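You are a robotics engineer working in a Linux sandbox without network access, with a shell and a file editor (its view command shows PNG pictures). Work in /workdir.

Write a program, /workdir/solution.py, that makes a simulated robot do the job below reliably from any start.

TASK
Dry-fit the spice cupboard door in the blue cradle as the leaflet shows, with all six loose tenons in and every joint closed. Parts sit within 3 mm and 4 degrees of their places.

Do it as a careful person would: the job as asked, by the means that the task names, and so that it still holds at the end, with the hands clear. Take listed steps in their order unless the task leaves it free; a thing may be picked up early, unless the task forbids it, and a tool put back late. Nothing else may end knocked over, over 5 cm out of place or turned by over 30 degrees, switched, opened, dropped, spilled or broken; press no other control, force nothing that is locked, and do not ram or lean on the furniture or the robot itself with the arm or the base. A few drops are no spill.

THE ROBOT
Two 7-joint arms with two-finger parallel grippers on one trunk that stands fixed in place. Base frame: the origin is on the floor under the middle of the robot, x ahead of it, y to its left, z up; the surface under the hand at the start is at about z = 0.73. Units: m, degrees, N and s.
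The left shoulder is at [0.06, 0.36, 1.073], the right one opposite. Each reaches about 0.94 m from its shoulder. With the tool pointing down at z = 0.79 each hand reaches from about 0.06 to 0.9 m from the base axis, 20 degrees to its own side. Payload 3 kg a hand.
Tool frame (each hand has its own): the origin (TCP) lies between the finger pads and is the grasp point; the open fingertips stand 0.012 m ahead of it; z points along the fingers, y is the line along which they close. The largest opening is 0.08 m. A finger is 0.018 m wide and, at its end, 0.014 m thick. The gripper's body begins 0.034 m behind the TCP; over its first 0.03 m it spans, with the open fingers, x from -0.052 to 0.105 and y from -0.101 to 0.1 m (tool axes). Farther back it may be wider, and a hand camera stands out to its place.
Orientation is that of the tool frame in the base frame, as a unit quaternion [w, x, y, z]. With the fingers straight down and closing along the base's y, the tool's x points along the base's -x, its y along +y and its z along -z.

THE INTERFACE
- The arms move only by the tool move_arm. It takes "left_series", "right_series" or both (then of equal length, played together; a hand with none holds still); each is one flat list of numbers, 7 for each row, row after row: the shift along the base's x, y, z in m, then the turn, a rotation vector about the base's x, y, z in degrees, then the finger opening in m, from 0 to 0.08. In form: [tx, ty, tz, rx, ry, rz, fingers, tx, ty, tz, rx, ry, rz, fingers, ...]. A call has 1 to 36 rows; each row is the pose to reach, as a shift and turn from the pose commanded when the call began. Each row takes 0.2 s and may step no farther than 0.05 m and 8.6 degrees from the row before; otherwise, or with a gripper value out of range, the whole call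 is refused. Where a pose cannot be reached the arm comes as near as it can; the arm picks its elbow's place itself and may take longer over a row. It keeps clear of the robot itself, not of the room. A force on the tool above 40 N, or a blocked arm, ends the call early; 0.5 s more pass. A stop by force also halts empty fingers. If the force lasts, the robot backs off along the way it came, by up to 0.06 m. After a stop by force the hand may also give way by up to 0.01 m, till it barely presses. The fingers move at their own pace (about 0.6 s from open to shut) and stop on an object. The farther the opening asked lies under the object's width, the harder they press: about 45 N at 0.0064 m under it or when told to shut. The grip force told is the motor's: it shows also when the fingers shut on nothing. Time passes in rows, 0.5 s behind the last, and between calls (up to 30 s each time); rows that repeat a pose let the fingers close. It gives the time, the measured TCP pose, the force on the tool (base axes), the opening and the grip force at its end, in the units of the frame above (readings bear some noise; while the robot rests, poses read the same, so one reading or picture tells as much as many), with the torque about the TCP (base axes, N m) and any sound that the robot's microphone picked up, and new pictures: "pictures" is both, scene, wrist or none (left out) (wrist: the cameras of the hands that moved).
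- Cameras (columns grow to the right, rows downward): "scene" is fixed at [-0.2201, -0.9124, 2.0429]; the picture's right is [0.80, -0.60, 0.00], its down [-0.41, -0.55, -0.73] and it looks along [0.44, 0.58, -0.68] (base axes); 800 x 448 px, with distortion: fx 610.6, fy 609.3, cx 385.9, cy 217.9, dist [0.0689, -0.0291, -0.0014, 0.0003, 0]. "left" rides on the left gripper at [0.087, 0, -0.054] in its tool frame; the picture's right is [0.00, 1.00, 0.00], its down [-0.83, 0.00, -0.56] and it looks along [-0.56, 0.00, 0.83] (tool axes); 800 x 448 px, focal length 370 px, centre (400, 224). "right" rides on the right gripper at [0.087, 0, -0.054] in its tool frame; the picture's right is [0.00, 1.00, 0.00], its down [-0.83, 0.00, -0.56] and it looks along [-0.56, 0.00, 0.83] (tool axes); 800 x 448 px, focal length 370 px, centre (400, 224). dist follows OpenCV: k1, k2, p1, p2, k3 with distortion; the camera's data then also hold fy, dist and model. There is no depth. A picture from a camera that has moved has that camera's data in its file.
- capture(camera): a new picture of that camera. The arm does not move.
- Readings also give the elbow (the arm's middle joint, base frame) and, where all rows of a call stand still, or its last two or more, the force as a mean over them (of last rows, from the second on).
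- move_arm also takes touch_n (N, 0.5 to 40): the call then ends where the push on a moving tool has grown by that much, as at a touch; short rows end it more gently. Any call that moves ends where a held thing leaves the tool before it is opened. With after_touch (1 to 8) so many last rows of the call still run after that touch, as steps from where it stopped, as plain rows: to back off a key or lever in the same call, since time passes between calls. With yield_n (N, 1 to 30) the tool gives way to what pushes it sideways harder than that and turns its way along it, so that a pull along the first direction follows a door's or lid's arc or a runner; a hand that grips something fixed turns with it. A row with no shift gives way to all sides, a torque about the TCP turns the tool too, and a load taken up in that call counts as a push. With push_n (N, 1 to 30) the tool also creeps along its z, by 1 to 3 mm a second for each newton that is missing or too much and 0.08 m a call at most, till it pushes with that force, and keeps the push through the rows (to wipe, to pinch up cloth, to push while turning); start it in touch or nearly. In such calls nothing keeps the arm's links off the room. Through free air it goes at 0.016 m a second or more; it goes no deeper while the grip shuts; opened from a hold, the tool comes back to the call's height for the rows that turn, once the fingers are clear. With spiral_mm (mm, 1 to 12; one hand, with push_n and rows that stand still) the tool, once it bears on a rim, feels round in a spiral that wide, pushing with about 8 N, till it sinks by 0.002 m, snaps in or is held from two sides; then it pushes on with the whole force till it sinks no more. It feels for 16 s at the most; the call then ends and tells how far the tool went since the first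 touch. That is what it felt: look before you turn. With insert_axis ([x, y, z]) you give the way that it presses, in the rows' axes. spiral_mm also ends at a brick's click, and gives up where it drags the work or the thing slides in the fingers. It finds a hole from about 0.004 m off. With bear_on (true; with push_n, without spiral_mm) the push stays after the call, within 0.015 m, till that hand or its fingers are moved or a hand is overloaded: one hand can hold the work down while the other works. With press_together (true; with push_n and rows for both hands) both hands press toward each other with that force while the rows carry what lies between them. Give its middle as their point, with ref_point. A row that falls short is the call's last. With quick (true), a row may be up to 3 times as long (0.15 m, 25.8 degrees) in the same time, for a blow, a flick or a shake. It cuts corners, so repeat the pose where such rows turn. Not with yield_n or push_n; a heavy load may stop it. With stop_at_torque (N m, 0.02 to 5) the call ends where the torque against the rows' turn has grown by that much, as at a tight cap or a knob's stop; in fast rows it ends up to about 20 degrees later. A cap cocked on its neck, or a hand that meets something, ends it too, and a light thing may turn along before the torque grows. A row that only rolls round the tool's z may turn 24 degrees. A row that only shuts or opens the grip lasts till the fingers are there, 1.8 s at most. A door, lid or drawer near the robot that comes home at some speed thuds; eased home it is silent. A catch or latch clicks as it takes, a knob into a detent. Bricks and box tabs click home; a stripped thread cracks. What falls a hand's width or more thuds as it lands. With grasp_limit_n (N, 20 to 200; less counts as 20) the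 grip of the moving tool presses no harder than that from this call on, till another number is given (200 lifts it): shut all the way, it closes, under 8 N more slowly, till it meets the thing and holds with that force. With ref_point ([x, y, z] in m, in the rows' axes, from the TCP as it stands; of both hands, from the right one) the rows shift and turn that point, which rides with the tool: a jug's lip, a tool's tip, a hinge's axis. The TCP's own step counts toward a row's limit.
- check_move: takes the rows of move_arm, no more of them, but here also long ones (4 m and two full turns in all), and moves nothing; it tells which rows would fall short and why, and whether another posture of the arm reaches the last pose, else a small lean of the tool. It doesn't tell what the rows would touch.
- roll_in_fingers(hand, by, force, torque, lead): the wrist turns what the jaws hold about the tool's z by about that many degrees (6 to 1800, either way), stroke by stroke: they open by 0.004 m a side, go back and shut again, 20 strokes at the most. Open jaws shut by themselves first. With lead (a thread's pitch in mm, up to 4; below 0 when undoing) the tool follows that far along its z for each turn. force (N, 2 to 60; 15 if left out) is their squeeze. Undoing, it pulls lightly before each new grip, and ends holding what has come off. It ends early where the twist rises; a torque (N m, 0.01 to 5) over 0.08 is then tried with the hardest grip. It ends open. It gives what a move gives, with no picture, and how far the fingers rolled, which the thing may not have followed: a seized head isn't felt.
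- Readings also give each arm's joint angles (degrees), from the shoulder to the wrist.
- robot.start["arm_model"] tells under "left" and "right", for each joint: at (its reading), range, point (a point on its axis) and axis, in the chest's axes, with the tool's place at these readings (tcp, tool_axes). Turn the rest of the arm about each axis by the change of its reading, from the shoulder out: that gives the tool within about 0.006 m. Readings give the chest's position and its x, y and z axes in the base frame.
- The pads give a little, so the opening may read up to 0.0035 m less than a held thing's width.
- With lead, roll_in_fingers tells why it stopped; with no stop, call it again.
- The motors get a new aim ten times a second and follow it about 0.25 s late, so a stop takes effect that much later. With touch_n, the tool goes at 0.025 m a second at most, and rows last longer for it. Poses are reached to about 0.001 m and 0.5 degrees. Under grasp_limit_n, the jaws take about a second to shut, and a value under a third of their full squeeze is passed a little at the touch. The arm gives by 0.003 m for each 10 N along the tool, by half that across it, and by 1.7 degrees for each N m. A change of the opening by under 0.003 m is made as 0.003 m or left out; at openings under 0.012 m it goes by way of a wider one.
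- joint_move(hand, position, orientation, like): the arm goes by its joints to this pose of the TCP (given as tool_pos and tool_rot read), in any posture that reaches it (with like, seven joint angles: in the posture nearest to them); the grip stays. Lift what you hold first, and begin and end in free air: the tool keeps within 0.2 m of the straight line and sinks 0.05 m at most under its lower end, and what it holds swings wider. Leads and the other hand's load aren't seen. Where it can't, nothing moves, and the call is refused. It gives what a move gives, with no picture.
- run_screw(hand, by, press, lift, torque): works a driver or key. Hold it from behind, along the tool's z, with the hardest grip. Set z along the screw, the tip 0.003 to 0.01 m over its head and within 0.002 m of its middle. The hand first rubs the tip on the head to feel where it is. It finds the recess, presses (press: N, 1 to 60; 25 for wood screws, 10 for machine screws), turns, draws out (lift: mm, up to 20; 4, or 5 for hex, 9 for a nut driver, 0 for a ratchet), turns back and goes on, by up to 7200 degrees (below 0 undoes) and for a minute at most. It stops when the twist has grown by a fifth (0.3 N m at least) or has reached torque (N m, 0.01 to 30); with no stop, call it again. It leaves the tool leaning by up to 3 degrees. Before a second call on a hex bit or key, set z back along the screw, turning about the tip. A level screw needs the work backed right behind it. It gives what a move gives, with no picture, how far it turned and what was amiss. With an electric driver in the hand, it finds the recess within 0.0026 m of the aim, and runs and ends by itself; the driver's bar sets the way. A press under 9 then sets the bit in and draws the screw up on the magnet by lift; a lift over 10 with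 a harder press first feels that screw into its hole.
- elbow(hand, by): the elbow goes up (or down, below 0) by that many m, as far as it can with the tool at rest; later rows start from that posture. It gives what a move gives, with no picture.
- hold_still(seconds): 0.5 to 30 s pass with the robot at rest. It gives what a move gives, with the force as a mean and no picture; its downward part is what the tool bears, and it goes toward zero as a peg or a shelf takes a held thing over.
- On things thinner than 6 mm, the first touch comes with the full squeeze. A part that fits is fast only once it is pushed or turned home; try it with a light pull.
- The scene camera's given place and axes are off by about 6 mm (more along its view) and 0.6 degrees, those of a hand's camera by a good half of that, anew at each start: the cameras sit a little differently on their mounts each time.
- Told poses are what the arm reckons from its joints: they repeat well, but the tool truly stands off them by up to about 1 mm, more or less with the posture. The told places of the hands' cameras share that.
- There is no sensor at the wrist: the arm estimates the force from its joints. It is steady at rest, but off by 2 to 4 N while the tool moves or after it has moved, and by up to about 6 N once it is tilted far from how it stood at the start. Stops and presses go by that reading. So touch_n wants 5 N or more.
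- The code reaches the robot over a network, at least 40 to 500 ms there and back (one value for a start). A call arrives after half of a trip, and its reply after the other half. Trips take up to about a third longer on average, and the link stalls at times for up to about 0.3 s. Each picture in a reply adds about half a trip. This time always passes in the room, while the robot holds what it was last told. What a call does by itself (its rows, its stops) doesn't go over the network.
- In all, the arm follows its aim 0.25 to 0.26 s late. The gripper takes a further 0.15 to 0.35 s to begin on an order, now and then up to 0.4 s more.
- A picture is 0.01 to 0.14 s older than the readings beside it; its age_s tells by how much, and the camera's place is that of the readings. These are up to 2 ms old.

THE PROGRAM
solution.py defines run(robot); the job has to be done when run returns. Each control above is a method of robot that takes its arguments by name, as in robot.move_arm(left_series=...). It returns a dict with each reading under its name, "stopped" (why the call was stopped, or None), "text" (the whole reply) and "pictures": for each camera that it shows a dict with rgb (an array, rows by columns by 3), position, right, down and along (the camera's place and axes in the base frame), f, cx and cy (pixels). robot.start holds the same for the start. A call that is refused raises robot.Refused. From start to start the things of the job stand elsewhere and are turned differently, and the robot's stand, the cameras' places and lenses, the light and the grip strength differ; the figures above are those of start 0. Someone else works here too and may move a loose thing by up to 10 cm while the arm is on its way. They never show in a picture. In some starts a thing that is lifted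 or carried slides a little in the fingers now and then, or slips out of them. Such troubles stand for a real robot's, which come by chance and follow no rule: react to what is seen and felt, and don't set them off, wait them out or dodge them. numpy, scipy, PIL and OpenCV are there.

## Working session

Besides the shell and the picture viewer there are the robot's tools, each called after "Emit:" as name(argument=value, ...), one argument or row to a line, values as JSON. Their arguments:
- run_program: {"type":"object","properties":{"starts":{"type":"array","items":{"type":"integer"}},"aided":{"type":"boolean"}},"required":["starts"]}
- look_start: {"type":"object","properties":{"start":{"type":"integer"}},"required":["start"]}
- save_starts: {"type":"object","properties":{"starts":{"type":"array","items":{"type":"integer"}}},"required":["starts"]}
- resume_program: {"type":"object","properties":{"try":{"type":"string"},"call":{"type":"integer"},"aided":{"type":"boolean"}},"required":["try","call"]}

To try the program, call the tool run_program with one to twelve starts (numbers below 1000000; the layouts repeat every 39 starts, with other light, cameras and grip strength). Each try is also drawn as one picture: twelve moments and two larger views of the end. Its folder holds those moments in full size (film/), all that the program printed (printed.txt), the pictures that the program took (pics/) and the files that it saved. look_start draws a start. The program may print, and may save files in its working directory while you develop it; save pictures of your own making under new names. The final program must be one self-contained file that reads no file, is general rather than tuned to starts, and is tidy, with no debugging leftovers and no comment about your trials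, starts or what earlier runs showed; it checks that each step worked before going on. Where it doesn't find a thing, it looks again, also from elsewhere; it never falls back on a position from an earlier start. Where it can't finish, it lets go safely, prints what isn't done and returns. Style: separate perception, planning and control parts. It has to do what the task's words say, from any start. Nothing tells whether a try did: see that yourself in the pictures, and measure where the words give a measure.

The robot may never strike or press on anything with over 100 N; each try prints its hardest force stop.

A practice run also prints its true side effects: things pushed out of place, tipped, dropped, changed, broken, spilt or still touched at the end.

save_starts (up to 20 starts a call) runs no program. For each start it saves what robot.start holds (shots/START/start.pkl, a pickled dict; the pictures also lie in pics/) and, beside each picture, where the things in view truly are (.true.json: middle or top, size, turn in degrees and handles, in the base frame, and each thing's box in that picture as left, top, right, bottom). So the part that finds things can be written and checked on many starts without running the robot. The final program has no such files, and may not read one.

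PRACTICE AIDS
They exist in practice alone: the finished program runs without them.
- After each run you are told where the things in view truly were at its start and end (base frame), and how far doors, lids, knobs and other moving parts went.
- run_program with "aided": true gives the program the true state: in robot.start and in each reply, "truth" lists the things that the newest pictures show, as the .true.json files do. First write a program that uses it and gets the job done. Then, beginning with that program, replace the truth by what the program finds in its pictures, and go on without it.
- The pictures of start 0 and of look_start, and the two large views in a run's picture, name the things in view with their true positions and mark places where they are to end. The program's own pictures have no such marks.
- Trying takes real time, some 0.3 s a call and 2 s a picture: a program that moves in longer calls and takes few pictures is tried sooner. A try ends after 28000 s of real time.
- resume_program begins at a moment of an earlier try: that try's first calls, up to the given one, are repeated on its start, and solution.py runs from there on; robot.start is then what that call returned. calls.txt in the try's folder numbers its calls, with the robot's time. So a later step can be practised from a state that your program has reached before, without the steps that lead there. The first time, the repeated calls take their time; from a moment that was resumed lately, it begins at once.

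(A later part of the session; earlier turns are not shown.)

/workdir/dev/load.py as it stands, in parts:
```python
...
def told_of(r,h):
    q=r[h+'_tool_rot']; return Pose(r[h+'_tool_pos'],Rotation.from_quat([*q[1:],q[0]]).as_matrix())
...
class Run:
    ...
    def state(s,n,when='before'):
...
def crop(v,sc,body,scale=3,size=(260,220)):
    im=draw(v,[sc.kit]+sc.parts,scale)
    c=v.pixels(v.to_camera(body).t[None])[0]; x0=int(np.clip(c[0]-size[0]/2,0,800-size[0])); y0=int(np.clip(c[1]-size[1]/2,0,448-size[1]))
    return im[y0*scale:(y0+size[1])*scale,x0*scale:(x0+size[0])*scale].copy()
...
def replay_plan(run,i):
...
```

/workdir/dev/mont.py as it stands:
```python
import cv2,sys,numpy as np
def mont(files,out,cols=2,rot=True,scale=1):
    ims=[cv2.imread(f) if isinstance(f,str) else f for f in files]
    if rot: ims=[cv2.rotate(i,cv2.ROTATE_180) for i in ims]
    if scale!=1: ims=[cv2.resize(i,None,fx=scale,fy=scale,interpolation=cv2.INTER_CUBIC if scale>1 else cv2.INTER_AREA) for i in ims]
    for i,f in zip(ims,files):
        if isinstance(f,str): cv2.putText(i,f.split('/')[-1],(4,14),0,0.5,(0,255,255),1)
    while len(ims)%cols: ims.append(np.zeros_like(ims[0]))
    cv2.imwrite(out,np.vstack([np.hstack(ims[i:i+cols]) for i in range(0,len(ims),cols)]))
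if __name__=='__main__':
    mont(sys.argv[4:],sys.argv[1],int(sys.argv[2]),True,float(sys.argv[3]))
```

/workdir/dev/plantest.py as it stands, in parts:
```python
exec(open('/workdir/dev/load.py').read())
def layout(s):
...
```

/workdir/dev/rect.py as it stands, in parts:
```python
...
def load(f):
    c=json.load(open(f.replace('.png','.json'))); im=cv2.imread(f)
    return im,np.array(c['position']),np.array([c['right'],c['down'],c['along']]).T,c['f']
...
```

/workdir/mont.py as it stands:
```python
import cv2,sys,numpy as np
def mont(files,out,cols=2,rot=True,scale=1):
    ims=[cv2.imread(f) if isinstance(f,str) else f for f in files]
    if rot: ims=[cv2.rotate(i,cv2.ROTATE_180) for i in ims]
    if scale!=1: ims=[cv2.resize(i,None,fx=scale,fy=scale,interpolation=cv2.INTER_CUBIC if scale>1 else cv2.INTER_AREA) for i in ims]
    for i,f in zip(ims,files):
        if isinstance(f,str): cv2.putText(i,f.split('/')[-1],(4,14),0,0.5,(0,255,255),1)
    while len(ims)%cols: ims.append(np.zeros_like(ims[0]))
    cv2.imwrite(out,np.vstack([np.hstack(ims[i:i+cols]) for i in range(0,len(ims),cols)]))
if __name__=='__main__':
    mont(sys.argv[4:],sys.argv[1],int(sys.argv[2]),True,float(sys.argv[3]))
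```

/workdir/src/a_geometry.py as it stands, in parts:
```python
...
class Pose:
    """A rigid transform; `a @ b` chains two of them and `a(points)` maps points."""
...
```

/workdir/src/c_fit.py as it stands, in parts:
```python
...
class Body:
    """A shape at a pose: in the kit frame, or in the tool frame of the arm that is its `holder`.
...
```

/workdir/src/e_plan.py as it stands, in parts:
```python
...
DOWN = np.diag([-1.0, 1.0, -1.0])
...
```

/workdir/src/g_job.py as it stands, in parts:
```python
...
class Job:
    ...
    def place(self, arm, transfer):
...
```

```bash
cd /workdir; grep -nE "===|MISHAP|NOTE|search|truth new|!!|SLID" runs/017_start123/log.txt | sed -E 's/ +/ /g' | cut -c1-230 | tail -70
```

```text
189:289 === twin rail at [-185.8 184.3 62.6] -> middle rail [ 0. 0. 119.5] by left tool [-143.3 -0. 0.1] grasp [ 0. 0. 48.5] open 42/20/20 cost 0.5 clock 582.8 real 672
218:317 === end rail at [-222.8 41.7 62.9] -> left rail [ 0. 141. 119.5] by left tool [-14.1 -0. -0. ] grasp [ 0. 0. 48.5] open 42/20/20 cost 0.0 clock 632.8 real 741
224:325 !! stopped in row 7 (left hand): the held thing left the tool; the commanded pose is now the measured one None ['heard: thud', 'stopped in row 7 (left hand): the held thing left the tool; the commanded pose is now the meas
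225:325 MISHAP the left arm was stopped: stopped in row 7 (left hand): the held thing left the tool; the commanded pose is now the measured one
226:325 NOTE recover end rail held [('l', array([-223., 43., 272.]), 0.0)] clock 647.3
229:331 truth new: end rail [-264. -37. 6.] -16.0 95
230:343 search 7 views 9s [('end rail', [-264.0, -37.0, 5.0], 165, 84, ' err[ 0. 0. -1.] yaw+1 tilt95')] missing []
231:344 === end rail at [-264. -37. 5.] -> the other hand [-150. -61.5 170. ] by right tool [ 73.9 4.3 -11.3] grasp [ 0. 6.8 31.2] open 70/48/48 cost 3.5 clock 695.6 real 804
235:349 NOTE hand over end rail to left rail at [-150. -61.5 170. ] axes [ 0. 0.8 -0.6] [ 0. -0.8 -0.6]
258:383 === end rail at [-245.7 192.2 62.4] -> right rail [ 0. -141. 119.5] by left tool [-76.8 29.9 -0.1] grasp [ 0. 0. 51.4] open 42/20/20 cost 5.5 clock 773.4 real 919
283:413 === panel at [ -11.7 -290.3 73. ] -> left panel [ 0. 70.5 118. ] by right tool [ 89.8 -20. 0.4] grasp [ 0. 0. 57.4] open 28/6/6 cost 3.0 clock 822.6 real 986
288:418 !! stopped in row 5 (right hand): the held thing left the tool; the commanded pose is now the measured one None ['stopped in row 5 (right hand): the held thing left the tool; the commanded pose is now the measured one']
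289:418 MISHAP the right arm was stopped: stopped in row 5 (right hand): the held thing left the tool; the commanded pose is now the measured one
290:418 NOTE recover panel held [('r', array([ -17., -289., 166.]), 0.0)] clock 833.7
293:436 search 7 views 8s [('panel', [-15.0, -289.0, 74.0], 90, 4, ' err[-1.5 1.3 0.7] yaw+0 tilt2')] missing []
294:436 === panel at [ -14.5 -288.7 73.7] -> right panel [ 0. -70.5 118. ] by right tool [90. 0.1 -4.3] grasp [ 0. 0. 55.] open 28/6/6 cost 1.1 clock 868.1 real 1032
300: SLID HELD panel 100/0.87 at[ 0.9 -71.9 274.8] moved[-1. -0.6 -2.1 -0.5 -0.3 0.3] err[-0.1 -1.9 -0.2] yaw+0 tilt0
303: SLID HELD panel 98/0.90 at[ -0.2 -70.3 256.3] moved[-0.8 -1.1 -2.3 -0.6 0.3 0.4] err[ 0.8 -1.3 -0.7] yaw+1 tilt1
314:461 === panel at [ 46.4 -289.9 72.8] -> left panel [ 0. 70.5 118. ] by right tool [90.8 -9.8 -3.4] grasp [-25. -0. 56.4] open 28/6/6 cost 3.9 clock 920.5 real 1104
327: SLID HELD panel 108/0.93 at[ -1.1 71.2 255.5] moved[-1.1 -0.2 -1.6 -0.2 0.4 0.2] err[-0.1 -0.8 -0.5] yaw+0 tilt1
350: SLID HELD panel 106/0.92 at[ -3.9 70.9 258.2] moved[-1. -0.1 -1.6 -0.8 0.5 0.5] err[-0.9 -0.1 0.2] yaw+1 tilt1
359: SLID HELD panel 107/0.94 at[ -5.2 72.6 257.7] moved[-1.8 -0.8 -1.7 -0.7 0.4 0.3] err[ 0.8 -1.4 -0.3] yaw-0 tilt1
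368: SLID HELD panel 105/0.88 at[ -8.6 71.4 258. ] moved[-1.5 -0.3 -1.6 -0.7 0.4 0.2] err[-0.6 -0.6 -0. ] yaw+1 tilt1
384:511 MISHAP the left panel doesn't go home
385:511 NOTE recover panel [('l', array([-211., 218., 384.]), 40.0), ('r', array([ -4., 50., 218.]), 0.0)] clock 991.6
388:518 truth new: painted door panel [ -9. 74. 126.] -81.0 0
389:528 search 6 views 5s [('panel', [-8.0, 74.0, 127.0], -81, 0, ' err[ 0.5 -0. 0.9] yaw+0 tilt0')] missing []
390:528 === panel at [ -8.5 74. 126.9] -> left panel [ 0. 70.5 118. ] by left tool [-80.6 -0.3 -0. ] grasp [ 0. 0. 55.] open 28/6/6 cost 0.6 clock 1026.2 real 1257
398: SLID HELD panel 72/0.93 at[ -7.2 73.6 275.2] moved[-1.6 0.1 -1.6 -0.1 0.6 -1.1] err[-1.2 0.6 1.2] yaw-1 tilt0
403: SLID HELD panel 78/0.90 at[ -6.8 71.5 255.6] moved[-1.5 0.1 -2.1 0.1 0.7 -0.9] err[-0.8 0.5 0.6] yaw-1 tilt1
419:559 MISHAP the left panel doesn't go home
420:559 NOTE recover panel [('l', array([ -6., 64., 217.]), 0.0), ('r', array([-270., -119., 420.]), 12.0)] clock 1079.9
423:565 truth new: painted door panel [ -7. 69. 126.] -81.0 0
424:575 search 6 views 5s [('panel', [-7.0, 69.0, 127.0], 99, 0, ' err[-0.5 -0. 0.7] yaw+0 tilt0')] missing []
425:575 === panel at [ -7.5 69. 126.7] -> left panel [ 0. 70.5 118. ] by left tool [-80.9 -10.1 -0. ] grasp [ 0. 0. 56.4] open 28/6/6 cost 1.7 clock 1110.7 real 1378
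432: SLID HELD panel 94/0.94 at[ -6. 73.5 275.3] moved[ 2.3 -0.5 -1.7 0. -0.6 -1. ] err[-0. 1.5 0.3] yaw-1 tilt1
449: SLID HELD panel 96/0.91 at[ -7.7 70.6 257.4] moved[ 1.9 -0.4 -2. -0.3 -0.8 -1.3] err[-0.7 1.6 0.4] yaw-2 tilt0
456: SLID HELD panel 96/0.92 at[ -5.5 71.1 257.8] moved[ 2.4 -1.3 -2.6 -0.3 -0.6 -1.2] err[ 0.5 2.1 -0.2] yaw-2 tilt1
472:618 MISHAP the left panel doesn't go home
473:618 NOTE recover panel [('l', array([ -4., 59., 218.]), 0.0), ('r', array([-241., -98., 402.]), 24.0)] clock 1179.1
476:634 search 6 views 5s [('panel', [-8.0, 69.0, 127.0], 99, 0, ' err[-0.8 0.5 0.9] yaw+0 tilt0')] missing []
477:634 === panel at [ -7.8 69.5 126.9] -> left panel [ 0. 70.5 118. ] by left tool [-80.7 -0.1 0. ] grasp [ 0. 0. 55.] open 28/6/6 cost 2.4 clock 1210.0 real 1527
485: SLID HELD panel 99/0.95 at[ -6.1 74.1 274. ] moved[ 2.5 -0.4 -2.6 -0.2 -0.8 -1.1] err[-0.1 2.1 -0. ] yaw-2 tilt1
490: SLID HELD panel 97/0.90 at[ -6.8 70.7 256.1] moved[ 2.2 -0.3 -2.4 -0.1 -0.5 -1.1] err[-0.8 1.7 0.1] yaw-1 tilt0
497: SLID HELD panel 97/0.89 at[ -8. 69.4 258. ] moved[ 2. 0. -2.4 -0.1 -0.6 -1.2] err[-1. 1.4 0. ] yaw-1 tilt1
504: SLID HELD panel 97/0.87 at[ -7.9 70.5 257.5] moved[ 2.3 -0.7 -2.6 -0.1 -0.7 -1.2] err[-0.9 2.5 -0.5] yaw-1 tilt0
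511: SLID HELD panel 97/0.87 at[ -8.5 68.4 257.8] moved[ 1.8 -0.1 -2.3 -0.1 -0.7 -1.6] err[-0.5 2.4 0.8] yaw-1 tilt0
527:677 MISHAP the left panel doesn't go home
528:677 NOTE recover panel [('l', array([ -6., 63., 217.]), 0.0), ('r', array([-208., -137., 402.]), 36.0)] clock 1278.4
531:693 search 6 views 5s [('panel', [-8.0, 67.0, 127.0], 100, 0, ' err[-0.9 -1.7 0.7] yaw+1 tilt0')] missing []
532:693 === panel at [ -7.9 67.3 126.7] -> left panel [ 0. 70.5 118. ] by left tool [-80.5 9.6 -0.1] grasp [ 0. 0. 56.4] open 28/6/6 cost 3.2 clock 1309.2 real 1667
540: SLID HELD panel 99/0.84 at[ -7.5 72.7 274.8] moved[ 2.7 0. -2.3 -0.2 -0.1 -1.1] err[-1.5 0.7 0.8] yaw-1 tilt1
545: SLID HELD panel 97/0.92 at[ -5.7 70.4 255.8] moved[ 3.7 -0.5 -2.4 -0. -0.2 -0.9] err[-0.7 2.4 -0.2] yaw-1 tilt1
561:724 MISHAP the left panel doesn't go home
562:724 NOTE recover panel [('l', array([ -7., 67., 218.]), 0.0), ('r', array([-208., -138., 401.]), 48.0)] clock 1362.9
565:740 search 6 views 5s [('panel', [-7.0, 66.0, 127.0], 99, 0, ' err[-0.3 -2.6 0.7] yaw-0 tilt0')] missing []
566:740 === panel at [ -7.3 66.4 126.7] -> left panel [ 0. 70.5 118. ] by left tool [-81.2 -10.3 -0. ] grasp [ 0. 0. 56.4] open 28/6/6 cost 2.3 clock 1393.5 real 1783
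573: SLID HELD panel 103/0.88 at[ -6.7 74.2 275. ] moved[ 2.9 -0.2 -2.1 0.2 -0.3 -1.3] err[-0.7 3.2 -0. ] yaw-1 tilt1
585: SLID HELD panel 103/0.89 at[ -6.9 69.6 256.8] moved[ 3.2 -0.4 -1.8 -0.1 -0.5 -1.3] err[-0.9 2.6 -0.2] yaw-1 tilt0
592: SLID HELD panel 101/0.91 at[ -8.7 70.7 256.9] moved[ 3.3 -0.8 -2.1 -0.1 -0.4 -1.4] err[-0.7 3.7 -0.1] yaw-1 tilt0
607:779 MISHAP the left panel doesn't go home
608:779 NOTE recover panel [('l', array([ -5., 54., 218.]), 0.0), ('r', array([-147., -141., 385.]), 60.0)] clock 1456.4
611:795 search 6 views 5s [('panel', [-7.0, 67.0, 127.0], 99, 0, ' err[ 0.1 -2.4 0.9] yaw-0 tilt0')] missing []
612:795 === panel at [ -6.9 66.6 126.9] -> left panel [ 0. 70.5 118. ] by left tool [-81.3 -10.3 -0.1] grasp [-25. -0. 56.4] open 28/6/6 cost 3.3 clock 1487.0 real 1920
622: SLID HELD panel 93/0.95 at[ -5.6 72.7 274.6] moved[ 1.5 -0.4 -2.6 -0.2 -0.9 -1. ] err[-0.6 1.7 -0.4] yaw-1 tilt1
628: SLID HELD panel 90/0.89 at[ -7.1 70.4 256.9] moved[ 1.3 -0.1 -2. -0.1 -1.2 -1.1] err[-1.1 1.4 0.9] yaw-1 tilt0
644:826 MISHAP the left panel doesn't go home
645:826 NOTE recover panel [('l', array([ -2., 33., 219.]), 0.0), ('r', array([-270., -119., 419.]), 72.1)] clock 1541.2
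648:842 search 6 views 5s [('panel', [-6.0, 68.0, 127.0], 98, 0, ' err[ 0.8 -0.6 0.8] yaw-1 tilt0')] missing []
649:842 NOTE impasse the left panel keeps going wrong
```

```bash
cd /workdir; export OMP_NUM_THREADS=1 OPENBLAS_NUM_THREADS=1; sed -n '231,257p;314,384p' runs/017_start123/log.txt | sed -E 's/ +/ /g' | cut -c1-200; cat > /tmp/t1.py <<'E'
exec(open('/workdir/dev/load.py').read())
run=Run('017_start123')
for i in (-9,-8,-7,-6,-5,-1):
    sc,pl,seats,loose=replay_plan(run,i)
    print(run.log['plans'][i]['call'],[(p.kind,(p.pose.t*1000).round(1).tolist(),round(p.pose.yaw,1)) for p in sc.parts if 'rail' in p.kind])
E
python3 /tmp/t1.py
```

```text
344 === end rail at [-264. -37. 5.] -> the other hand [-150. -61.5 170. ] by right tool [ 73.9 4.3 -11.3] grasp [ 0. 6.8 31.2] open 70/48/48 cost 3.5 clock 695.6 real 804
346 look r tcp[-265.5 -4. 58.5] arm[-0.2 -0.3 0.3] kit 215/0.77
 end rail 198/0.99 at[-263.5 -36.6 5.1] moved[-0.4 -0. 0.5 -0.1 -0.1 -7.8] err[ 0.5 0.4 -0.9] yaw-0 tilt95
348 grip 0 gap 47.6 force 40.1
349 NOTE hand over end rail to left rail at [-150. -61.5 170. ] axes [ 0. 0.8 -0.6] [ 0. -0.8 -0.6]
355 catch end rail 159/0.81 moved [ 1.3 -0.7 0.6 0.2 0.5 0.5] err[ 1. -0.3 -0.6] yaw+1 tilt53
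357 catch end rail 196/0.87 moved [ 0.4 -0.3 0.2 -0. 0.1 -0.2] err[ 1.5 -0.2 -0.9] yaw+1 tilt53
359 grip 0 gap 20.0 force 39.6
360 grip 60 gap 59.6 force 0.1
366 look l tcp[ -0.5 142.3 214.2] arm[ 0.7 0.2 -0.7] kit 600/0.88
 HELD end rail 190/0.91 at[ -0.6 143.3 165.6] moved[-1.4 0.1 -1.4 -0.2 -0.4 -0.2] err[-0.6 -0.7 1.6] yaw+0 tilt0
368 look l tcp[ -0.2 140.3 192.1] arm[ 0.7 0.3 -0.4] kit 753/0.83
 HELD end rail 187/0.92 at[ -0.2 141.4 143.5] moved[-1.5 0. -1.4 -0.1 -0.5 -0.3] err[-0.2 -0.6 1.5] yaw+0 tilt0
369 push 12.5 -> 12.6 off [ 0.2 -0.4] F[-1.0, 0.0, -0.2] at [ -0.6 140.2]
370 push -3.0 -> 1.0 off [-0.1 -0. ] F[-1.8, 1.3, 7.5] at [ -0.6 140.2]
371 push -5.2 -> 1.0 off [-0.2 -0. ] F[-1.7, 0.8, 11.6] at [ -0.6 140.2]
372 push -6.2 -> 1.0 off [-0.1 -0. ] F[-1.4, -0.1, 12.2] at [ -0.6 140.2]
373 push 0.5 -> 1.0 off [ 0.2 -0. ] F[-0.4, -0.5, 0.3] at [ -0.6 140.2]
374 grip 32 gap 32.0 force 0.1
376 grip 0 gap 0.0 force 30.8
377 push -3.0 -> 0.3 off [-0.4 0.1] F[-0.3, 1.5, 7.4] at [ -0.5 147.2]
378 push -7.0 -> 0.2 off [-0.3 0.2] F[-0.6, 0.5, 14.4] at [ -0.5 147.2]
379 push -8.9 -> 0.2 off [-0.1 0.2] F[-0.8, 0.9, 18.4] at [ -0.5 147.2]
380 push -0.3 -> 0.3 off [-0. 0.1] F[-0.9, 0.1, 4.4] at [ -0.5 147.2]
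381 PRESSED left rail proud 0.2
383 look l tcp[ -0.6 140.1 223.2] arm[ 0.6 0.2 -0.5] kit 662/0.85
 end rail 163/0.90 at[ -0.2 140.6 120.2] moved[ 0.6 0.3 0.7 0.1 -0.2 -0.2] err[-0.2 -0.4 1.2] yaw-0 tilt0
461 === panel at [ 46.4 -289.9 72.8] -> left panel [ 0. 70.5 118. ] by right tool [90.8 -9.8 -3.4] grasp [-25. -0. 56.4] open 28/6/6 cost 3.9 clock 920.5 real 1104
463 look r tcp[ 41.4 -314.9 173.5] arm[ 0.2 -0.6 0.9] kit 1064/0.86
 panel 108/0.99 at[ 47. -289. 72.9] moved[ 0.9 -0.6 0. 0.4 -0. -0.3] err[ 0. 1. -0.1] yaw-0 tilt3
465 grip 0 gap 6.0 force 40.0
468 look r tcp[ -1. 45.9 333.8] arm[ 0. 0.3 -1.3] kit 645/0.96
 bottom stile 40/0.93 at[-0.2 0.7 34.7] moved[-0. 0. 0. -0. -0. -0.] err[-0.2 0.7 0.7] yaw-0 tilt0
470 look l tcp[-211.2 218.1 384.1] arm[-0.1 -0.3 0.7] kit 760/0.88
 HELD panel 112/0.93 at[ -0.5 69.4 275.9] moved[-1.4 -0.3 -1.3 -0.3 0.3 0.1] err[-0.5 -0.6 -0.1] yaw+0 tilt0
 low: panel(-1,-67) 20/0.35
472 look r tcp[ -0.9 47.2 313.5] arm[ 0.2 0.1 -1.2] kit 639/0.96
 bottom stile 25/1.00 at[-0.2 0.4 34.7] moved[-0.1 -0. -0. 0. 0. -0. ] err[-0.2 0.4 0.7] yaw-0 tilt0
 low: end rail(0,141) 71/0.48
473 look l tcp[-211.2 218.2 383.9] arm[ 0.1 -0.2 0.9] kit 762/0.88
 SLID HELD panel 108/0.93 at[ -1.1 71.2 255.5] moved[-1.1 -0.2 -1.6 -0.2 0.4 0.2] err[-0.1 -0.8 -0.5] yaw+0 tilt1
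474 push 126.5 -> 132.9 off [-1.2 0.9] F[0.0, 0.0, 10.9] at [-1.3 47.2]
475 push 140.0 -> 140.1 off [-0.3 0.3] F[-0.8, -1.4, 0.1] at [-1.3 47.2]
476 look r tcp[ -2.2 47.9 316.2] arm[ 0. 0.4 -1.4] kit 638/0.97
 bottom stile 30/1.00 at[-0.2 0.3 34.7] moved[-0. 0. 0. -0. -0. -0.] err[-0.2 0.3 0.7] yaw-0 tilt0
 twin rail 71/1.00 at[ -0.8 0.8 120. ] moved[ 0.1 -0. 0. 0. 0. -0.1] err[ 0.2 -0.2 1. ] yaw+0 tilt0
477 look l tcp[-211.3 218.2 383.8] arm[ 0.1 -0.3 1. ] kit 762/0.88
 HELD panel 108/0.87 at[ -2.5 71.6 258.3] moved[-1.3 -0.3 -1.4 -0.6 0.5 0.4] err[-0.5 -0.4 0.3] yaw-0 tilt1
478 push 126.5 -> 133.4 off [-1.1 0.3] F[0.4, 0.8, 11.7] at [-2.3 47.4]
479 push 140.0 -> 139.8 off [-0.6 -0.3] F[1.6, -0.7, -1.8] at [-2.3 47.4]
480 look r tcp[ -2.9 47. 315.5] arm[ 0.2 0.4 -1.3] kit 635/0.96
 bottom stile 43/0.93 at[-0.2 0.1 34.7] moved[-0. 0.1 0. -0. -0. -0. ] err[-0.2 0.1 0.7] yaw-0 tilt0
 twin rail 71/0.99 at[ -0.8 0.6 120. ] moved[-0.1 -0. 0. 0. -0. -0.2] err[ 0.2 -0.4 1. ] yaw-0 tilt0
 low: end rail(-2,141) 120/0.43
481 look l tcp[-211.3 218.2 383.8] arm[ 0.2 -0.3 1. ] kit 763/0.87
 HELD panel 107/0.89 at[ -3.9 71.2 257.8] moved[-1.3 -0.2 -1.4 -0.6 0.7 0.3] err[ 0.1 -0.8 -0.2] yaw-0 tilt1
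482 push 126.5 -> 131.7 off [ 0.3 -0.6] F[-0.5, -1.9, 9.9] at [-1.6 46.6]
483 push 140.0 -> 139.8 off [-0.5 0.3] F[0.3, -0.2, -0.2] at [-1.6 46.6]
484 look r tcp[ -2. 46.5 316.1] arm[ 0.1 0.5 -1.3] kit 603/0.96
 bottom stile 46/1.00 at[-0. 0.1 34.7] moved[-0. -0.2 -0. 0. -0. 0. ] err[-0. -0.9 0.7] yaw-0 tilt0
 twin rail 71/1.00 at[ -0.9 0.7 120. ] moved[ 0. 0. 0. -0. 0. -0.3] err[ 0.1 -0.3 1. ] yaw-0 tilt0
 low: end rail(-4,141) 105/0.50
485 look l tcp[-211.3 218. 383.8] arm[ 0.1 -0.4 1. ] kit 761/0.86
 SLID HELD panel 106/0.92 at[ -3.9 70.9 258.2] moved[-1. -0.1 -1.6 -0.8 0.5 0.5] err[-0.9 -0.1 0.2] yaw+1 tilt1
 low: end rail(-4,142) 63/0.33
486 push 126.5 -> 131.5 off [ 0.7 -0.4] F[-1.0, -4.3, 8.0] at [-2.7 48.6]
487 push 140.0 -> 139.7 off [-0.5 0.5] F[0.0, -0.8, 0.3] at [-2.7 48.6]
488 look r tcp[ -3.3 49.1 315.7] arm[ 0. 0.5 -1.5] kit 606/0.97
 bottom stile 40/0.95 at[-0.1 -0.1 34.7] moved[-0.3 0.1 -0. -0. 0. -0. ] err[-0.1 -1.1 0.7] yaw-0 tilt0
 twin rail 45/1.00 at[ -0.8 0.9 120. ] moved[ 0.2 -0.1 0. 0. 0. 0.3] err[-0.8 -0.1 1. ] yaw+0 tilt0
 low: end rail(-5,141) 124/0.46
489 look l tcp[-211.3 217.9 383.8] arm[ 0.1 -0.4 1. ] kit 761/0.89
 SLID HELD panel 107/0.94 at[ -5.2 72.6 257.7] moved[-1.8 -0.8 -1.7 -0.7 0.4 0.3] err[ 0.8 -1.4 -0.3] yaw-0 tilt1
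 low: end rail(-5,142) 64/0.31
490 push 126.5 -> 133.4 off [-0.9 0.4] F[-0.4, 0.0, 11.4] at [-4.9 48.1]
491 push 140.0 -> 139.4 off [-0.8 0.1] F[2.2, -1.1, 0.1] at [-4.9 48.1]
492 look r tcp[ -5.6 47.8 316. ] arm[ 0.2 0.4 -1.6] kit 597/0.94
 bottom stile 44/0.93 at[-0.3 0.2 34.7] moved[ 0.1 0.1 0. -0. -0. -0. ] err[-0.3 -0.8 0.7] yaw-0 tilt0
 twin rail 46/1.00 at[ -0.9 0.8 119.9] moved[-0.1 0. -0. -0. 0. 0.1] err[-0.9 -0.2 0.9] yaw+1 tilt0
 low: end rail(-6,142) 139/0.46
493 look l tcp[-211.3 218. 383.8] arm[ 0.1 -0.4 1. ] kit 763/0.87
 SLID HELD panel 105/0.88 at[ -8.6 71.4 258. ] moved[-1.5 -0.3 -1.6 -0.7 0.4 0.2] err[-0.6 -0.6 -0. ] yaw+1 tilt1
 low: end rail(-6,143) 64/0.39
494 push 126.5 -> 126.9 off [-0.2 0. ] F[1.1, 0.2, 3.1] at [-2.8 49.5]
496 push -3.0 -> 8.1 off [-0.3 0.7] F[-1.5, -3.6, 19.1] at [-2.8 49.5]
497 push 7.6 -> 8.2 off [-0.4 0.4] F[-0.4, -3.2, 1.3] at [-2.8 49.5]
498 grip 18 gap 18.0 force 0.0
500 grip 0 gap 0.0 force 31.1
501 push -3.0 -> 8.8 off [1.1 0.2] F[-0.4, -1.9, 20.4] at [-5.1 55.9]
502 push 8.3 -> 9.1 off [-0.1 0.1] F[0.0, -0.1, 1.9] at [-5.1 55.9]
503 PRESSED left panel proud 8.8
505 push -3.0 -> 8.9 off [0.3 0.1] F[0.2, 0.3, 20.4] at [-5.9 61.8]
506 push 8.4 -> 9.3 off [-0.2 0.2] F[1.1, -1.5, 5.1] at [-5.9 61.8]
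507 PRESSED left panel proud 8.9
509 push -3.0 -> 9.1 off [ 0.7 -0.4] F[-1.4, -1.1, 22.6] at [-4.3 49.9]
510 push 8.6 -> 9.3 off [ 0.2 -0.6] F[-1.0, 0.3, 4.6] at [-4.3 49.9]
511 PRESSED left panel proud 9.1
511 MISHAP the left panel doesn't go home
411 [('end rail', [-0.6, -141.4, 119.7], np.float64(90.0)), ('twin rail', [-0.1, 0.7, 120.2], np.float64(90.3)), ('end rail', [-0.2, 140.6, 120.2], np.float64(-90.2))]
436 [('end rail', [-0.3, -141.3, 119.9], np.float64(90.7)), ('twin rail', [-0.1, 0.7, 120.2], np.float64(90.3)), ('end rail', [-0.2, 140.6, 120.2], np.float64(-90.2))]
460 [('end rail', [-0.4, -140.8, 119.9], np.float64(91.1)), ('twin rail', [-0.4, 1.3, 120.1], np.float64(90.2)), ('end rail', [-0.2, 141.3, 120.0], np.float64(-90.2))]
528 [('end rail', [-0.5, -140.4, 119.6], np.float64(91.7)), ('twin rail', [-0.9, 0.8, 119.9], np.float64(90.6)), ('end rail', [-6.4, 143.3, 120.4], np.float64(-107.7))]
575 [('end rail', [-0.1, -140.5, 119.5], np.float64(92.1)), ('twin rail', [-0.7, 0.2, 120.1], np.float64(89.9)), ('end rail', [-6.3, 141.6, 120.4], np.float64(-107.2))]
795 [('end rail', [0.4, -142.4, 119.7], np.float64(91.0)), ('twin rail', [-1.3, -1.6, 120.7], np.float64(92.3)), ('end rail', [-5.9, 141.1, 120.0], np.float64(-106.4))]
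```

```bash
cd /workdir; export OMP_NUM_THREADS=1 OPENBLAS_NUM_THREADS=1; cat > /tmp/t1.py <<'E'
exec(open('/workdir/dev/load.py').read())
run=Run('017_start123')
ims=[]
for n in (346,366,383,472,477,493):
    v,sc,f=run.state(n,'after')
    rail=min([p for p in sc.parts if p.kind=='end rail'],key=lambda p:np.linalg.norm(p.place.t-((0,0.141,0.12) if n>346 else (-0.26,-0.03,0))))
    b=Body('end rail',rail.place@Pose((0,0,0.05 if n>346 else 0)))
    ims.append(crop(v,sc,b,2,(300,220)))
mont(ims,'v/a.png',3)
E
python3 /tmp/t1.py
```

```text
(no output)
```

View /workdir/v/a.png

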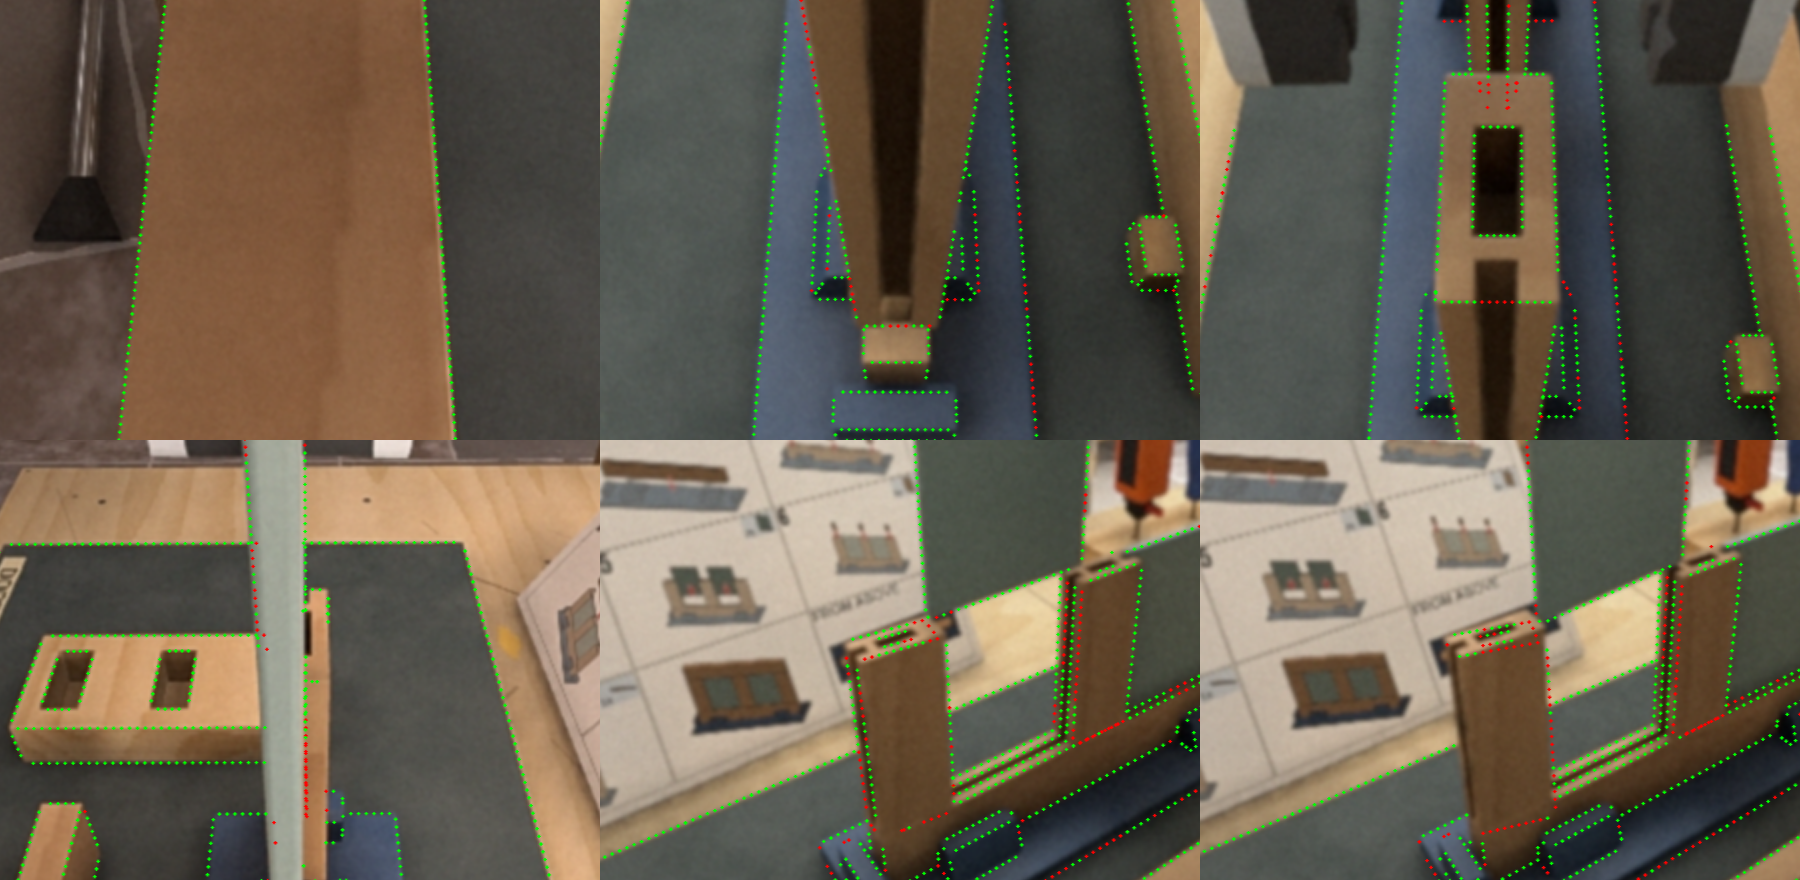

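```bash
cd /workdir; export OMP_NUM_THREADS=1 OPENBLAS_NUM_THREADS=1; cat > /tmp/t1.py <<'E'
exec(open('/workdir/dev/load.py').read())
run=Run('017_start121')
last=None
print({k:np.round(v,3).tolist() for k,v in run.log['start']['arm_model']['left'].items()})
for i,(n,kw,r) in enumerate(run.log['calls']):
    j=np.array(r['left_joint angles'])
    if last is None or np.abs(j-last)[:3].max()>22:
        t=told_of(r,'left'); print(i+1,j.round(),np.round(r['left_elbow'],2),t.t.round(2),Rotation.from_matrix(t.R@DOWN).as_euler('ZYX',degrees=True).round()); last=j
E
python3 /tmp/t1.py | cut -c1-900 | head -90
```

```text
Traceback (most recent call last):
  File "/tmp/t1.py", line 4, in <module>
    print({k:np.round(v,3).tolist() for k,v in run.log['start']['arm_model']['left'].items()})
             ~~~~~~~~^^^^^
numpy._core._exceptions._UFuncOutputCastingError: Cannot cast ufunc 'multiply' output from dtype('float64') to dtype('bool') with casting rule 'same_kind'
```

```bash
cd /workdir; export OMP_NUM_THREADS=1 OPENBLAS_NUM_THREADS=1; sed -i "s/^print({k.*/print(run.log['start']['arm_model']['left'])/" /tmp/t1.py; python3 /tmp/t1.py | cut -c1-1100 | head -90
```

```text
{'at': [6.41, -13.67, 6.62, 135.08, 1.84, 58.54, 11.93], 'range': [[-164.0, 164.0], [-99.0, 99.0], [-164.0, 164.0], [6.0, 174.0], [-164.0, 164.0], [-33.0, 179.0], [-209.0, 119.0]], 'point': [[0.06, 0.36, 0.0], [0.06, 0.36, 0.0], [-0.0142, 0.3683, 0.307], [0.0638, 0.35, 0.3264], [0.4259, 0.2711, 0.1962], [0.4259, 0.2711, 0.1962], [0.512, 0.2529, 0.0892]], 'axis': [[0.0, 0.0, -1.0], [0.1117, 0.9937, 0.0], [0.2349, -0.0264, -0.9717], [0.2222, 0.9746, 0.0273], [-0.8345, 0.1757, 0.5222], [0.2059, 0.9786, -0.0002], [0.0003, 0.0001, 1.0]], 'slides': [False, False, False, False, False, False, False], 'tcp': [0.5119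, 0.2529, -0.0108], 'tool_axes': [[-1.0, -0.0008, 0.0003], [-0.0008, 1.0, -0.0001], [-0.0003, -0.0001, -1.0]]}
1 [  6. -14.   7. 135.   2.  59.  12.] [0.06 0.35 1.4 ] [0.51 0.25 1.06] [0. 0. 0.]
8 [ 12.  11.   3. 109.  -1.  60.  92.] [0.2  0.33 1.37] [0.64 0.21 1.04] [77.  0.  0.]
16 [-26. -46.  -1. 152.  -0.  74. -71.] [-0.09  0.29  1.35] [0.34 0.5  1.12] [-45.   0.   0.]
28 [  3.  26.  23. 127. -20.  29. -49.] [0.27 0.32 1.32] [0.55 0.11 0.82] [-90.  -0.   0.]
35 [  5.  49.  20.  83. -19.  51. -59.] [0.35 0.31 1.22] [0.74 0.11 0.83] [-90.  -0.  -0.]
50 [ 27.  47.  22.  89. -22.  48. -33.] [0.3  0.2  1.23] [ 0.55 -0.14  0.82] [-90.  -0.  -0.]
58 [  14.   50.   45.   76.  -35.   68. -156.] [0.32 0.24 1.23] [ 0.58 -0.16  0.95] [142.   0.   0.]
67 [ 27.  29.  20.  99. -12.  54.   7.] [0.24 0.23 1.31] [ 0.53 -0.11  0.95] [-45.   0.  -0.]
74 [ 26.  54.  22.  76. -23.  54. -37.] [0.32 0.2  1.2 ] [ 0.61 -0.13  0.82] [-90.  -0.   0.]
82 [ -9.  41.  22.  95. -19.  48. -70.] [0.33 0.37 1.26] [0.74 0.25 0.86] [-90.  -0.   0.]
123 [18. 46.  6. 65. -4. 70. 68.] [0.33 0.27 1.23] [0.77 0.09 0.97] [45.  0. -0.]
139 [   1.   40.   50.   94.  -36.   60. -139.] [0.3  0.29 1.28] [ 0.58 -0.09  0.96] [159.   3.   0.]
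148 [ 15.  22.  28. 109. -13.  52.   4.] [0.23 0.27 1.34] [ 0.53 -0.05  0.96] [-45.   0.  -0.]
154 [ 10. -52. -28. 150. -22.  79. -49.] [-0.14  0.43  1.32] [0.34 0.5  1.12] [-45.  -0.  -0.]
163 [  68.    3.  -49.  120.   51.   55. -100.] [0.14 0.32 1.39] [0.58 0.09 1.08] [-90. -40.   0.]
173 [ 54.  57. -47.  81.  44.  61. -91.] [0.28 0.16 1.2 ] [0.74 0.11 0.86] [-90.   0.  -0.]
192 [ 78.  62. -44.  76.  45.  60. -63.] [0.18 0.07 1.17] [ 0.56 -0.18  0.82] [-90.   0.  -0.]
200 [  48.   52.  -49.   92.   45.   58. -105.] [0.3  0.19 1.22] [0.74 0.25 0.86] [-90.  -0.  -0.]
224 [ 66.  47. -73.  97.  48.  73. -18.] [0.23 0.17 1.27] [0.7  0.25 1.  ] [-0. -0. -0.]
230 [ 36.  71. -63.  50.  47.  69. -25.] [0.35 0.23 1.14] [0.88 0.26 0.97] [-22.  -8.  16.]
250 [  18.   56.  -40.   57.   33.   76. -196.] [0.36 0.32 1.2 ] [0.83 0.41 0.97] [180.   0.  -0.]
256 [ 36.  54. -63.  80.  49.  74. -75.] [0.33 0.26 1.23] [0.77 0.44 0.97] [-45.  -0.  -0.]
272 [ 51.  55. -90. 110.  61.  88.  26.] [0.29 0.21 1.25] [0.6  0.53 1.01] [83. 10. -0.]
282 [ 21.  56. -62.  79.  52.  92. -70.] [0.35 0.33 1.22] [0.69 0.56 0.94] [-26.   5. -18.]
283 [  -4.   74.  -49.   25.   38.  114. -105.] [0.37 0.44 1.11] [0.73 0.57 0.93] [-81.   3. -27.]
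284 [  -7.   71.  -16.   36.   -1.   98. -113.] [0.38 0.42 1.1 ] [0.74 0.57 0.86] [-99.   5. -28.]
302 [   2.   68.  -38.   28.   -1.   97. -160.] [0.38 0.4  1.13] [0.79 0.59 1.02] [-145.    5.  -36.]
310 [ -15.   37.  -20.   54.   12.   91. -166.] [0.3  0.45 1.28] [0.71 0.68 1.15] [-135.   -0.   -0.]
316 [  8.  23. -43.  81.  16.  81. -35.] [0.25 0.39 1.34] [0.65 0.65 1.15] [0. 0. 0.]
322 [ 60.  18. -25.  86.  11.  70. -23.] [0.18 0.23 1.35] [ 0.58 -0.08  1.15] [-57.  -8.   0.]
323 [ 58.  55. -13.  74.  23.  46. -54.] [0.24 0.11 1.19] [ 0.55 -0.23  0.83] [-89. -10.   0.]
328 [ 26.  34. -23.  95.  28.  55. -99.] [0.29 0.28 1.29] [0.74 0.25 0.92] [-90. -10.  -0.]
351 [ 52.  56. -13.  72.  24.  49. -60.] [0.26 0.13 1.18] [ 0.61 -0.18  0.83] [-90. -10.  -1.]
377 [ 22.  48. -30.  79.  25.  60. -68.] [0.34 0.29 1.23] [0.79 0.36 0.9 ] [-56.   0.   0.]
407 [ 28.  26. -27.  86.  12.  71. -91.] [0.26 0.3  1.32] [0.74 0.29 1.07] [-90.  -0.  -0.]
413 [ 50.  28. -47.  90.  22.  71.  44.] [0.23 0.25 1.33] [0.71 0.23 1.07] [45.  0. -0.]
417 [ 18.  38. -26.  68.  16.  78. -66.] [0.31 0.32 1.28] [0.79 0.35 1.07] [-59.   0.  -0.]
471 [ 27.   7. -24. 140.   6.  34. -79.] [0.18 0.34 1.38] [0.54 0.34 0.89] [-77.  -0.  -0.]
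478 [ 33.  39. -17.  82.  12.  62. -76.] [0.29 0.24 1.27] [0.74 0.11 0.95] [-90.   0.  -0.]
499 [ 10. -52. -29. 150. -23.  79. -49.] [-0.14  0.43  1.32] [0.34 0.5  1.12] [-45.  -0.  -0.]
507 [ 32. -23. -13. 143.   4.  35. -18.] [0.03 0.4  1.39] [0.52 0.19 1.12] [-35. -26.  -1.]
520 [ 34.  43. -13.  72.  10.  66. -69.] [0.3  0.22 1.25] [0.73 0.04 0.96] [-90.  -0.   0.]
544 [  6. -51. -26. 150. -20.  78. -51.] [-0.13  0.42  1.33] [0.34 0.5  1.12] [-45.  -0.  -0.]
552 [ 28. -23.  -9. 143.   6.  35. -20.] [0.02 0.39 1.4 ] [0.52 0.19 1.12] [-35. -26.  -0.]
570 [ 43.  44.   2.  90.  -2.  46. -45.] [0.26 0.17 1.24] [ 0.56 -0.13  0.82] [-90.  -0.  -0.]
591 [ 37. -69. -44. 148. -40.  93. -30.] [-0.13  0.57  1.24] [0.34 0.5  1.12] [-45.  -0.   0.]
601 [ 84. -71. -60. 154. -73.  48. -88.] [0.1  0.65 1.22] [0.46 0.18 1.12] [-152.   16.   38.]
602 [ 107.  -80.  -94.  146.  -86.   29. -118.] [0.23 0.64 1.12] [0.49 0.1  1.  ] [-180.   20.   48.]
613 [129. -59. -94. 106. -70.  72. -57.] [0.3  0.52 1.23] [0.69 0.2  1.  ] [-110.    4.   10.]
632 [164. -76. -90.  80. -73.  87. -26.] [0.38 0.37 1.15] [ 0.66 -0.04  0.99] [-89.  -6.  -0.]
636 [ 52. -84. -47. 146. -50. 107. -19.] [-0.08  0.64  1.16] [0.34 0.5  1.12] [-45.  -0.   0.]
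654 [ 48.  56. -11.  27.  16.  91. -46.] [0.28 0.14 1.18] [ 0.6  -0.21  1.12] [-90. -10.   0.]
666 [ 15. -53. -30. 150. -24.  80. -46.] [-0.13  0.45  1.32] [0.35 0.49 1.12] [-46.  -0.  -0.]
685 [ 46.  55.  -4.  28.  10.  90. -46.] [0.28 0.14 1.19] [ 0.6  -0.21  1.12] [-90. -10.  -0.]
694 [ 19.  33.  -1.  85.  12.  60. -78.] [0.29 0.28 1.29] [0.73 0.11 0.98] [-90. -10.  -0.]
714 [ -5. -48. -18. 151. -13.  76. -58.] [-0.12  0.37  1.34] [0.34 0.5  1.12] [-45.  -0.  -0.]
```

```bash
cd /workdir; export OMP_NUM_THREADS=1 OPENBLAS_NUM_THREADS=1; grep -nE "===|MISHAP|NOTE|search|truth new|!!" runs/017_start121/log.txt | sed -E 's/ +/ /g' | cut -c1-200 | sed -n '12,45p'; cat dev/looktest.py | head -60
```

```text
57: 95 MISHAP the lower left tenon isn't in its place
58: 95 NOTE recover tenon [('l', array([ 1., 140., 105.]), 0.0)] clock 216.9
60:111 search 7 views 6s [] missing ['tenon']
61:124 search 6 views 5s [('tenon', [-108.0, -178.0, 13.0], 155, 90, ' err[ 0.3 -0.7 0.6] yaw+1 tilt90')] missing []
62:124 NOTE planning 11s 
63:124 === tenon at [-107.7 -177.7 12.6] -> a free spot [-180. -180. 11.] by left tool [-25.9 0.5 0.5] grasp [11. 1. 0.] open 58/44/40 cost 4.8 clock 282.6 real 302
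76:153 search 7 views 9s [('tenon', [-179.0, -181.0, 12.0], -70, 90, ' err[-0.1 0.3 0.6] yaw-67 tilt90')] missing []
77:154 === tenon at [-179.1 -180.7 11.6] -> the other hand [-150. -112.7 240. ] by right tool [10.1 10. 0.2] grasp [ 8.1 0. -10. ] open 30/8/8 cost 1.4 clock 370.2 real 387
81:159 NOTE hand over tenon to lower middle tenon at [-150. -112.7 240. ] axes [ 0. 0.6 -0.8] [ 0. -0.6 -0.8]
107:191 === tenon at [-180. -292.2 24. ] -> lower left tenon [ 0. 141. 56.] by left tool [-89.8 0. -0.2] grasp [ 0. 0. 15.7] open 30/8/8 cost 0.0 clock 435.4 real 479
113:197 NOTE test drop tenon at [-153.6 -230.4 176.4]
114:198 !! None None ['heard: thud']
117:201 truth new: loose tenon [-154. -230. 39.] -90.0 0
130:213 MISHAP the lower left tenon isn't in its place
131:213 NOTE recover tenon [('l', array([ 1., 142., 106.]), 0.0)] clock 471.3
133:229 search 7 views 6s [('tenon', [147.0, 166.0, 13.0], -142, 74, '')] missing []
134:229 NOTE planning 14s 
135:229 === tenon at [147.3 165.8 13.4] -> a free spot [-60. 390. 11.] by left tool [ 7.9 -8.2 16.5] grasp [17.2 1. 0. ] open 67/59/40 cost 14.0 clock 501.8 real 565
139:233 MISHAP the left hand has met something
140:233 NOTE recover tenon [('l', array([138., 161., 30.]), 66.6)] clock 533.2
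142:240 search 2 views 2s [('tenon', [153.0, 168.0, 15.0], -152, 76, '')] missing []
143:240 NOTE planning 24s 
144:240 === tenon at [153.5 167.9 14.5] -> a free spot [-60. 390. 11.] by left tool [ 5.9 -16.6 14.6] grasp [9.1 0. 0. ] open 67/45/40 cost 7.1 clock 547.3 real 629
149:244 MISHAP the fingers didn't close on the tenon
150:244 NOTE recover tenon [('l', array([145., 163., 14.]), 0.0)] clock 582.1
152:263 search 7 views 5s [('tenon', [81.0, 521.0, 74.0], 179, 45, '')] missing []
153:263 === end rail at [ 18.2 351.5 62.8] -> a free spot [-140. 420. 62.5] by left tool [-34.3 10. 0.2] grasp [ 0. 0. 49.9] open 42/20/20 cost 1.4 clock 619.8 real 688
166:281 truth new: end rail [-141. 420. 62.] 90.0 0
169:281 === tenon at [ 81.4 520.4 73. ] -> lower left tenon [ 0. 141. 56.] by left tool [176.8 -1.5 -42.7] grasp [ 0. 0. 15.7] open 30/8/8 cost 2.9 clock 658.0 real 735
174:288 MISHAP the fingers didn't close on the tenon
175:288 NOTE recover tenon [('l', array([ 77., 511., 89.]), 0.0)] clock 678.0
177:294 MISHAP the left hand doesn't get to its place
178:299 MISHAP the left hand doesn't get to its place
179:300 search 2 views 2s [('tenon', [-49.0, 541.0, 206.0], -154, 78, '')] missing []
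__name__='x'
exec(open('/workdir/dev/findtest.py').read())
for name in sys.argv[1:]:
    R=Run(name); sc=Scene(); t0=time.time(); out=[]
    for v in survey_views(R): sc.locate(v)
    for n in sorted(R.looks):
        v,s2,f=R.state(n,'before'); l=R.looks[n]
        for p in s2.parts:
            if p.holder and v.carries(p): p.holder=type('H',(),{'hand':v.hand,'tool':property(lambda s,v=v:v.tool)})()
        ev=s2.observe(v); e=ev[s2.kit]
        if e.share<0.62 and e.points>60: out.append('%d kit %d/%.2f'%(n,e.points,e.share))
        d=np.linalg.norm(v.arm_error.t-l['arm_error'][0])*1000
        if d>1.0: out.append('%d arm %.1f(%.2f)'%(n,d,e.share))
        for p,a in zip(s2.parts,l['after']):
            if p in f and p in ev:
                d=mismatch(p.pose,Pose(*a[1]),p.kind,HALF_TURNS[:1])*1000
                if ev[p].points>12 and (d>1.5 or ev[p].share<0.5): out.append('%d %s%s %.1f %d/%.2f'%(n,'H' if p.holder else '',p.kind[:6],d,ev[p].points,ev[p].share))
    print(name[-3:],'%.1fs/look'%((time.time()-t0)/len(R.looks)),'; '.join(out),flush=True)
```

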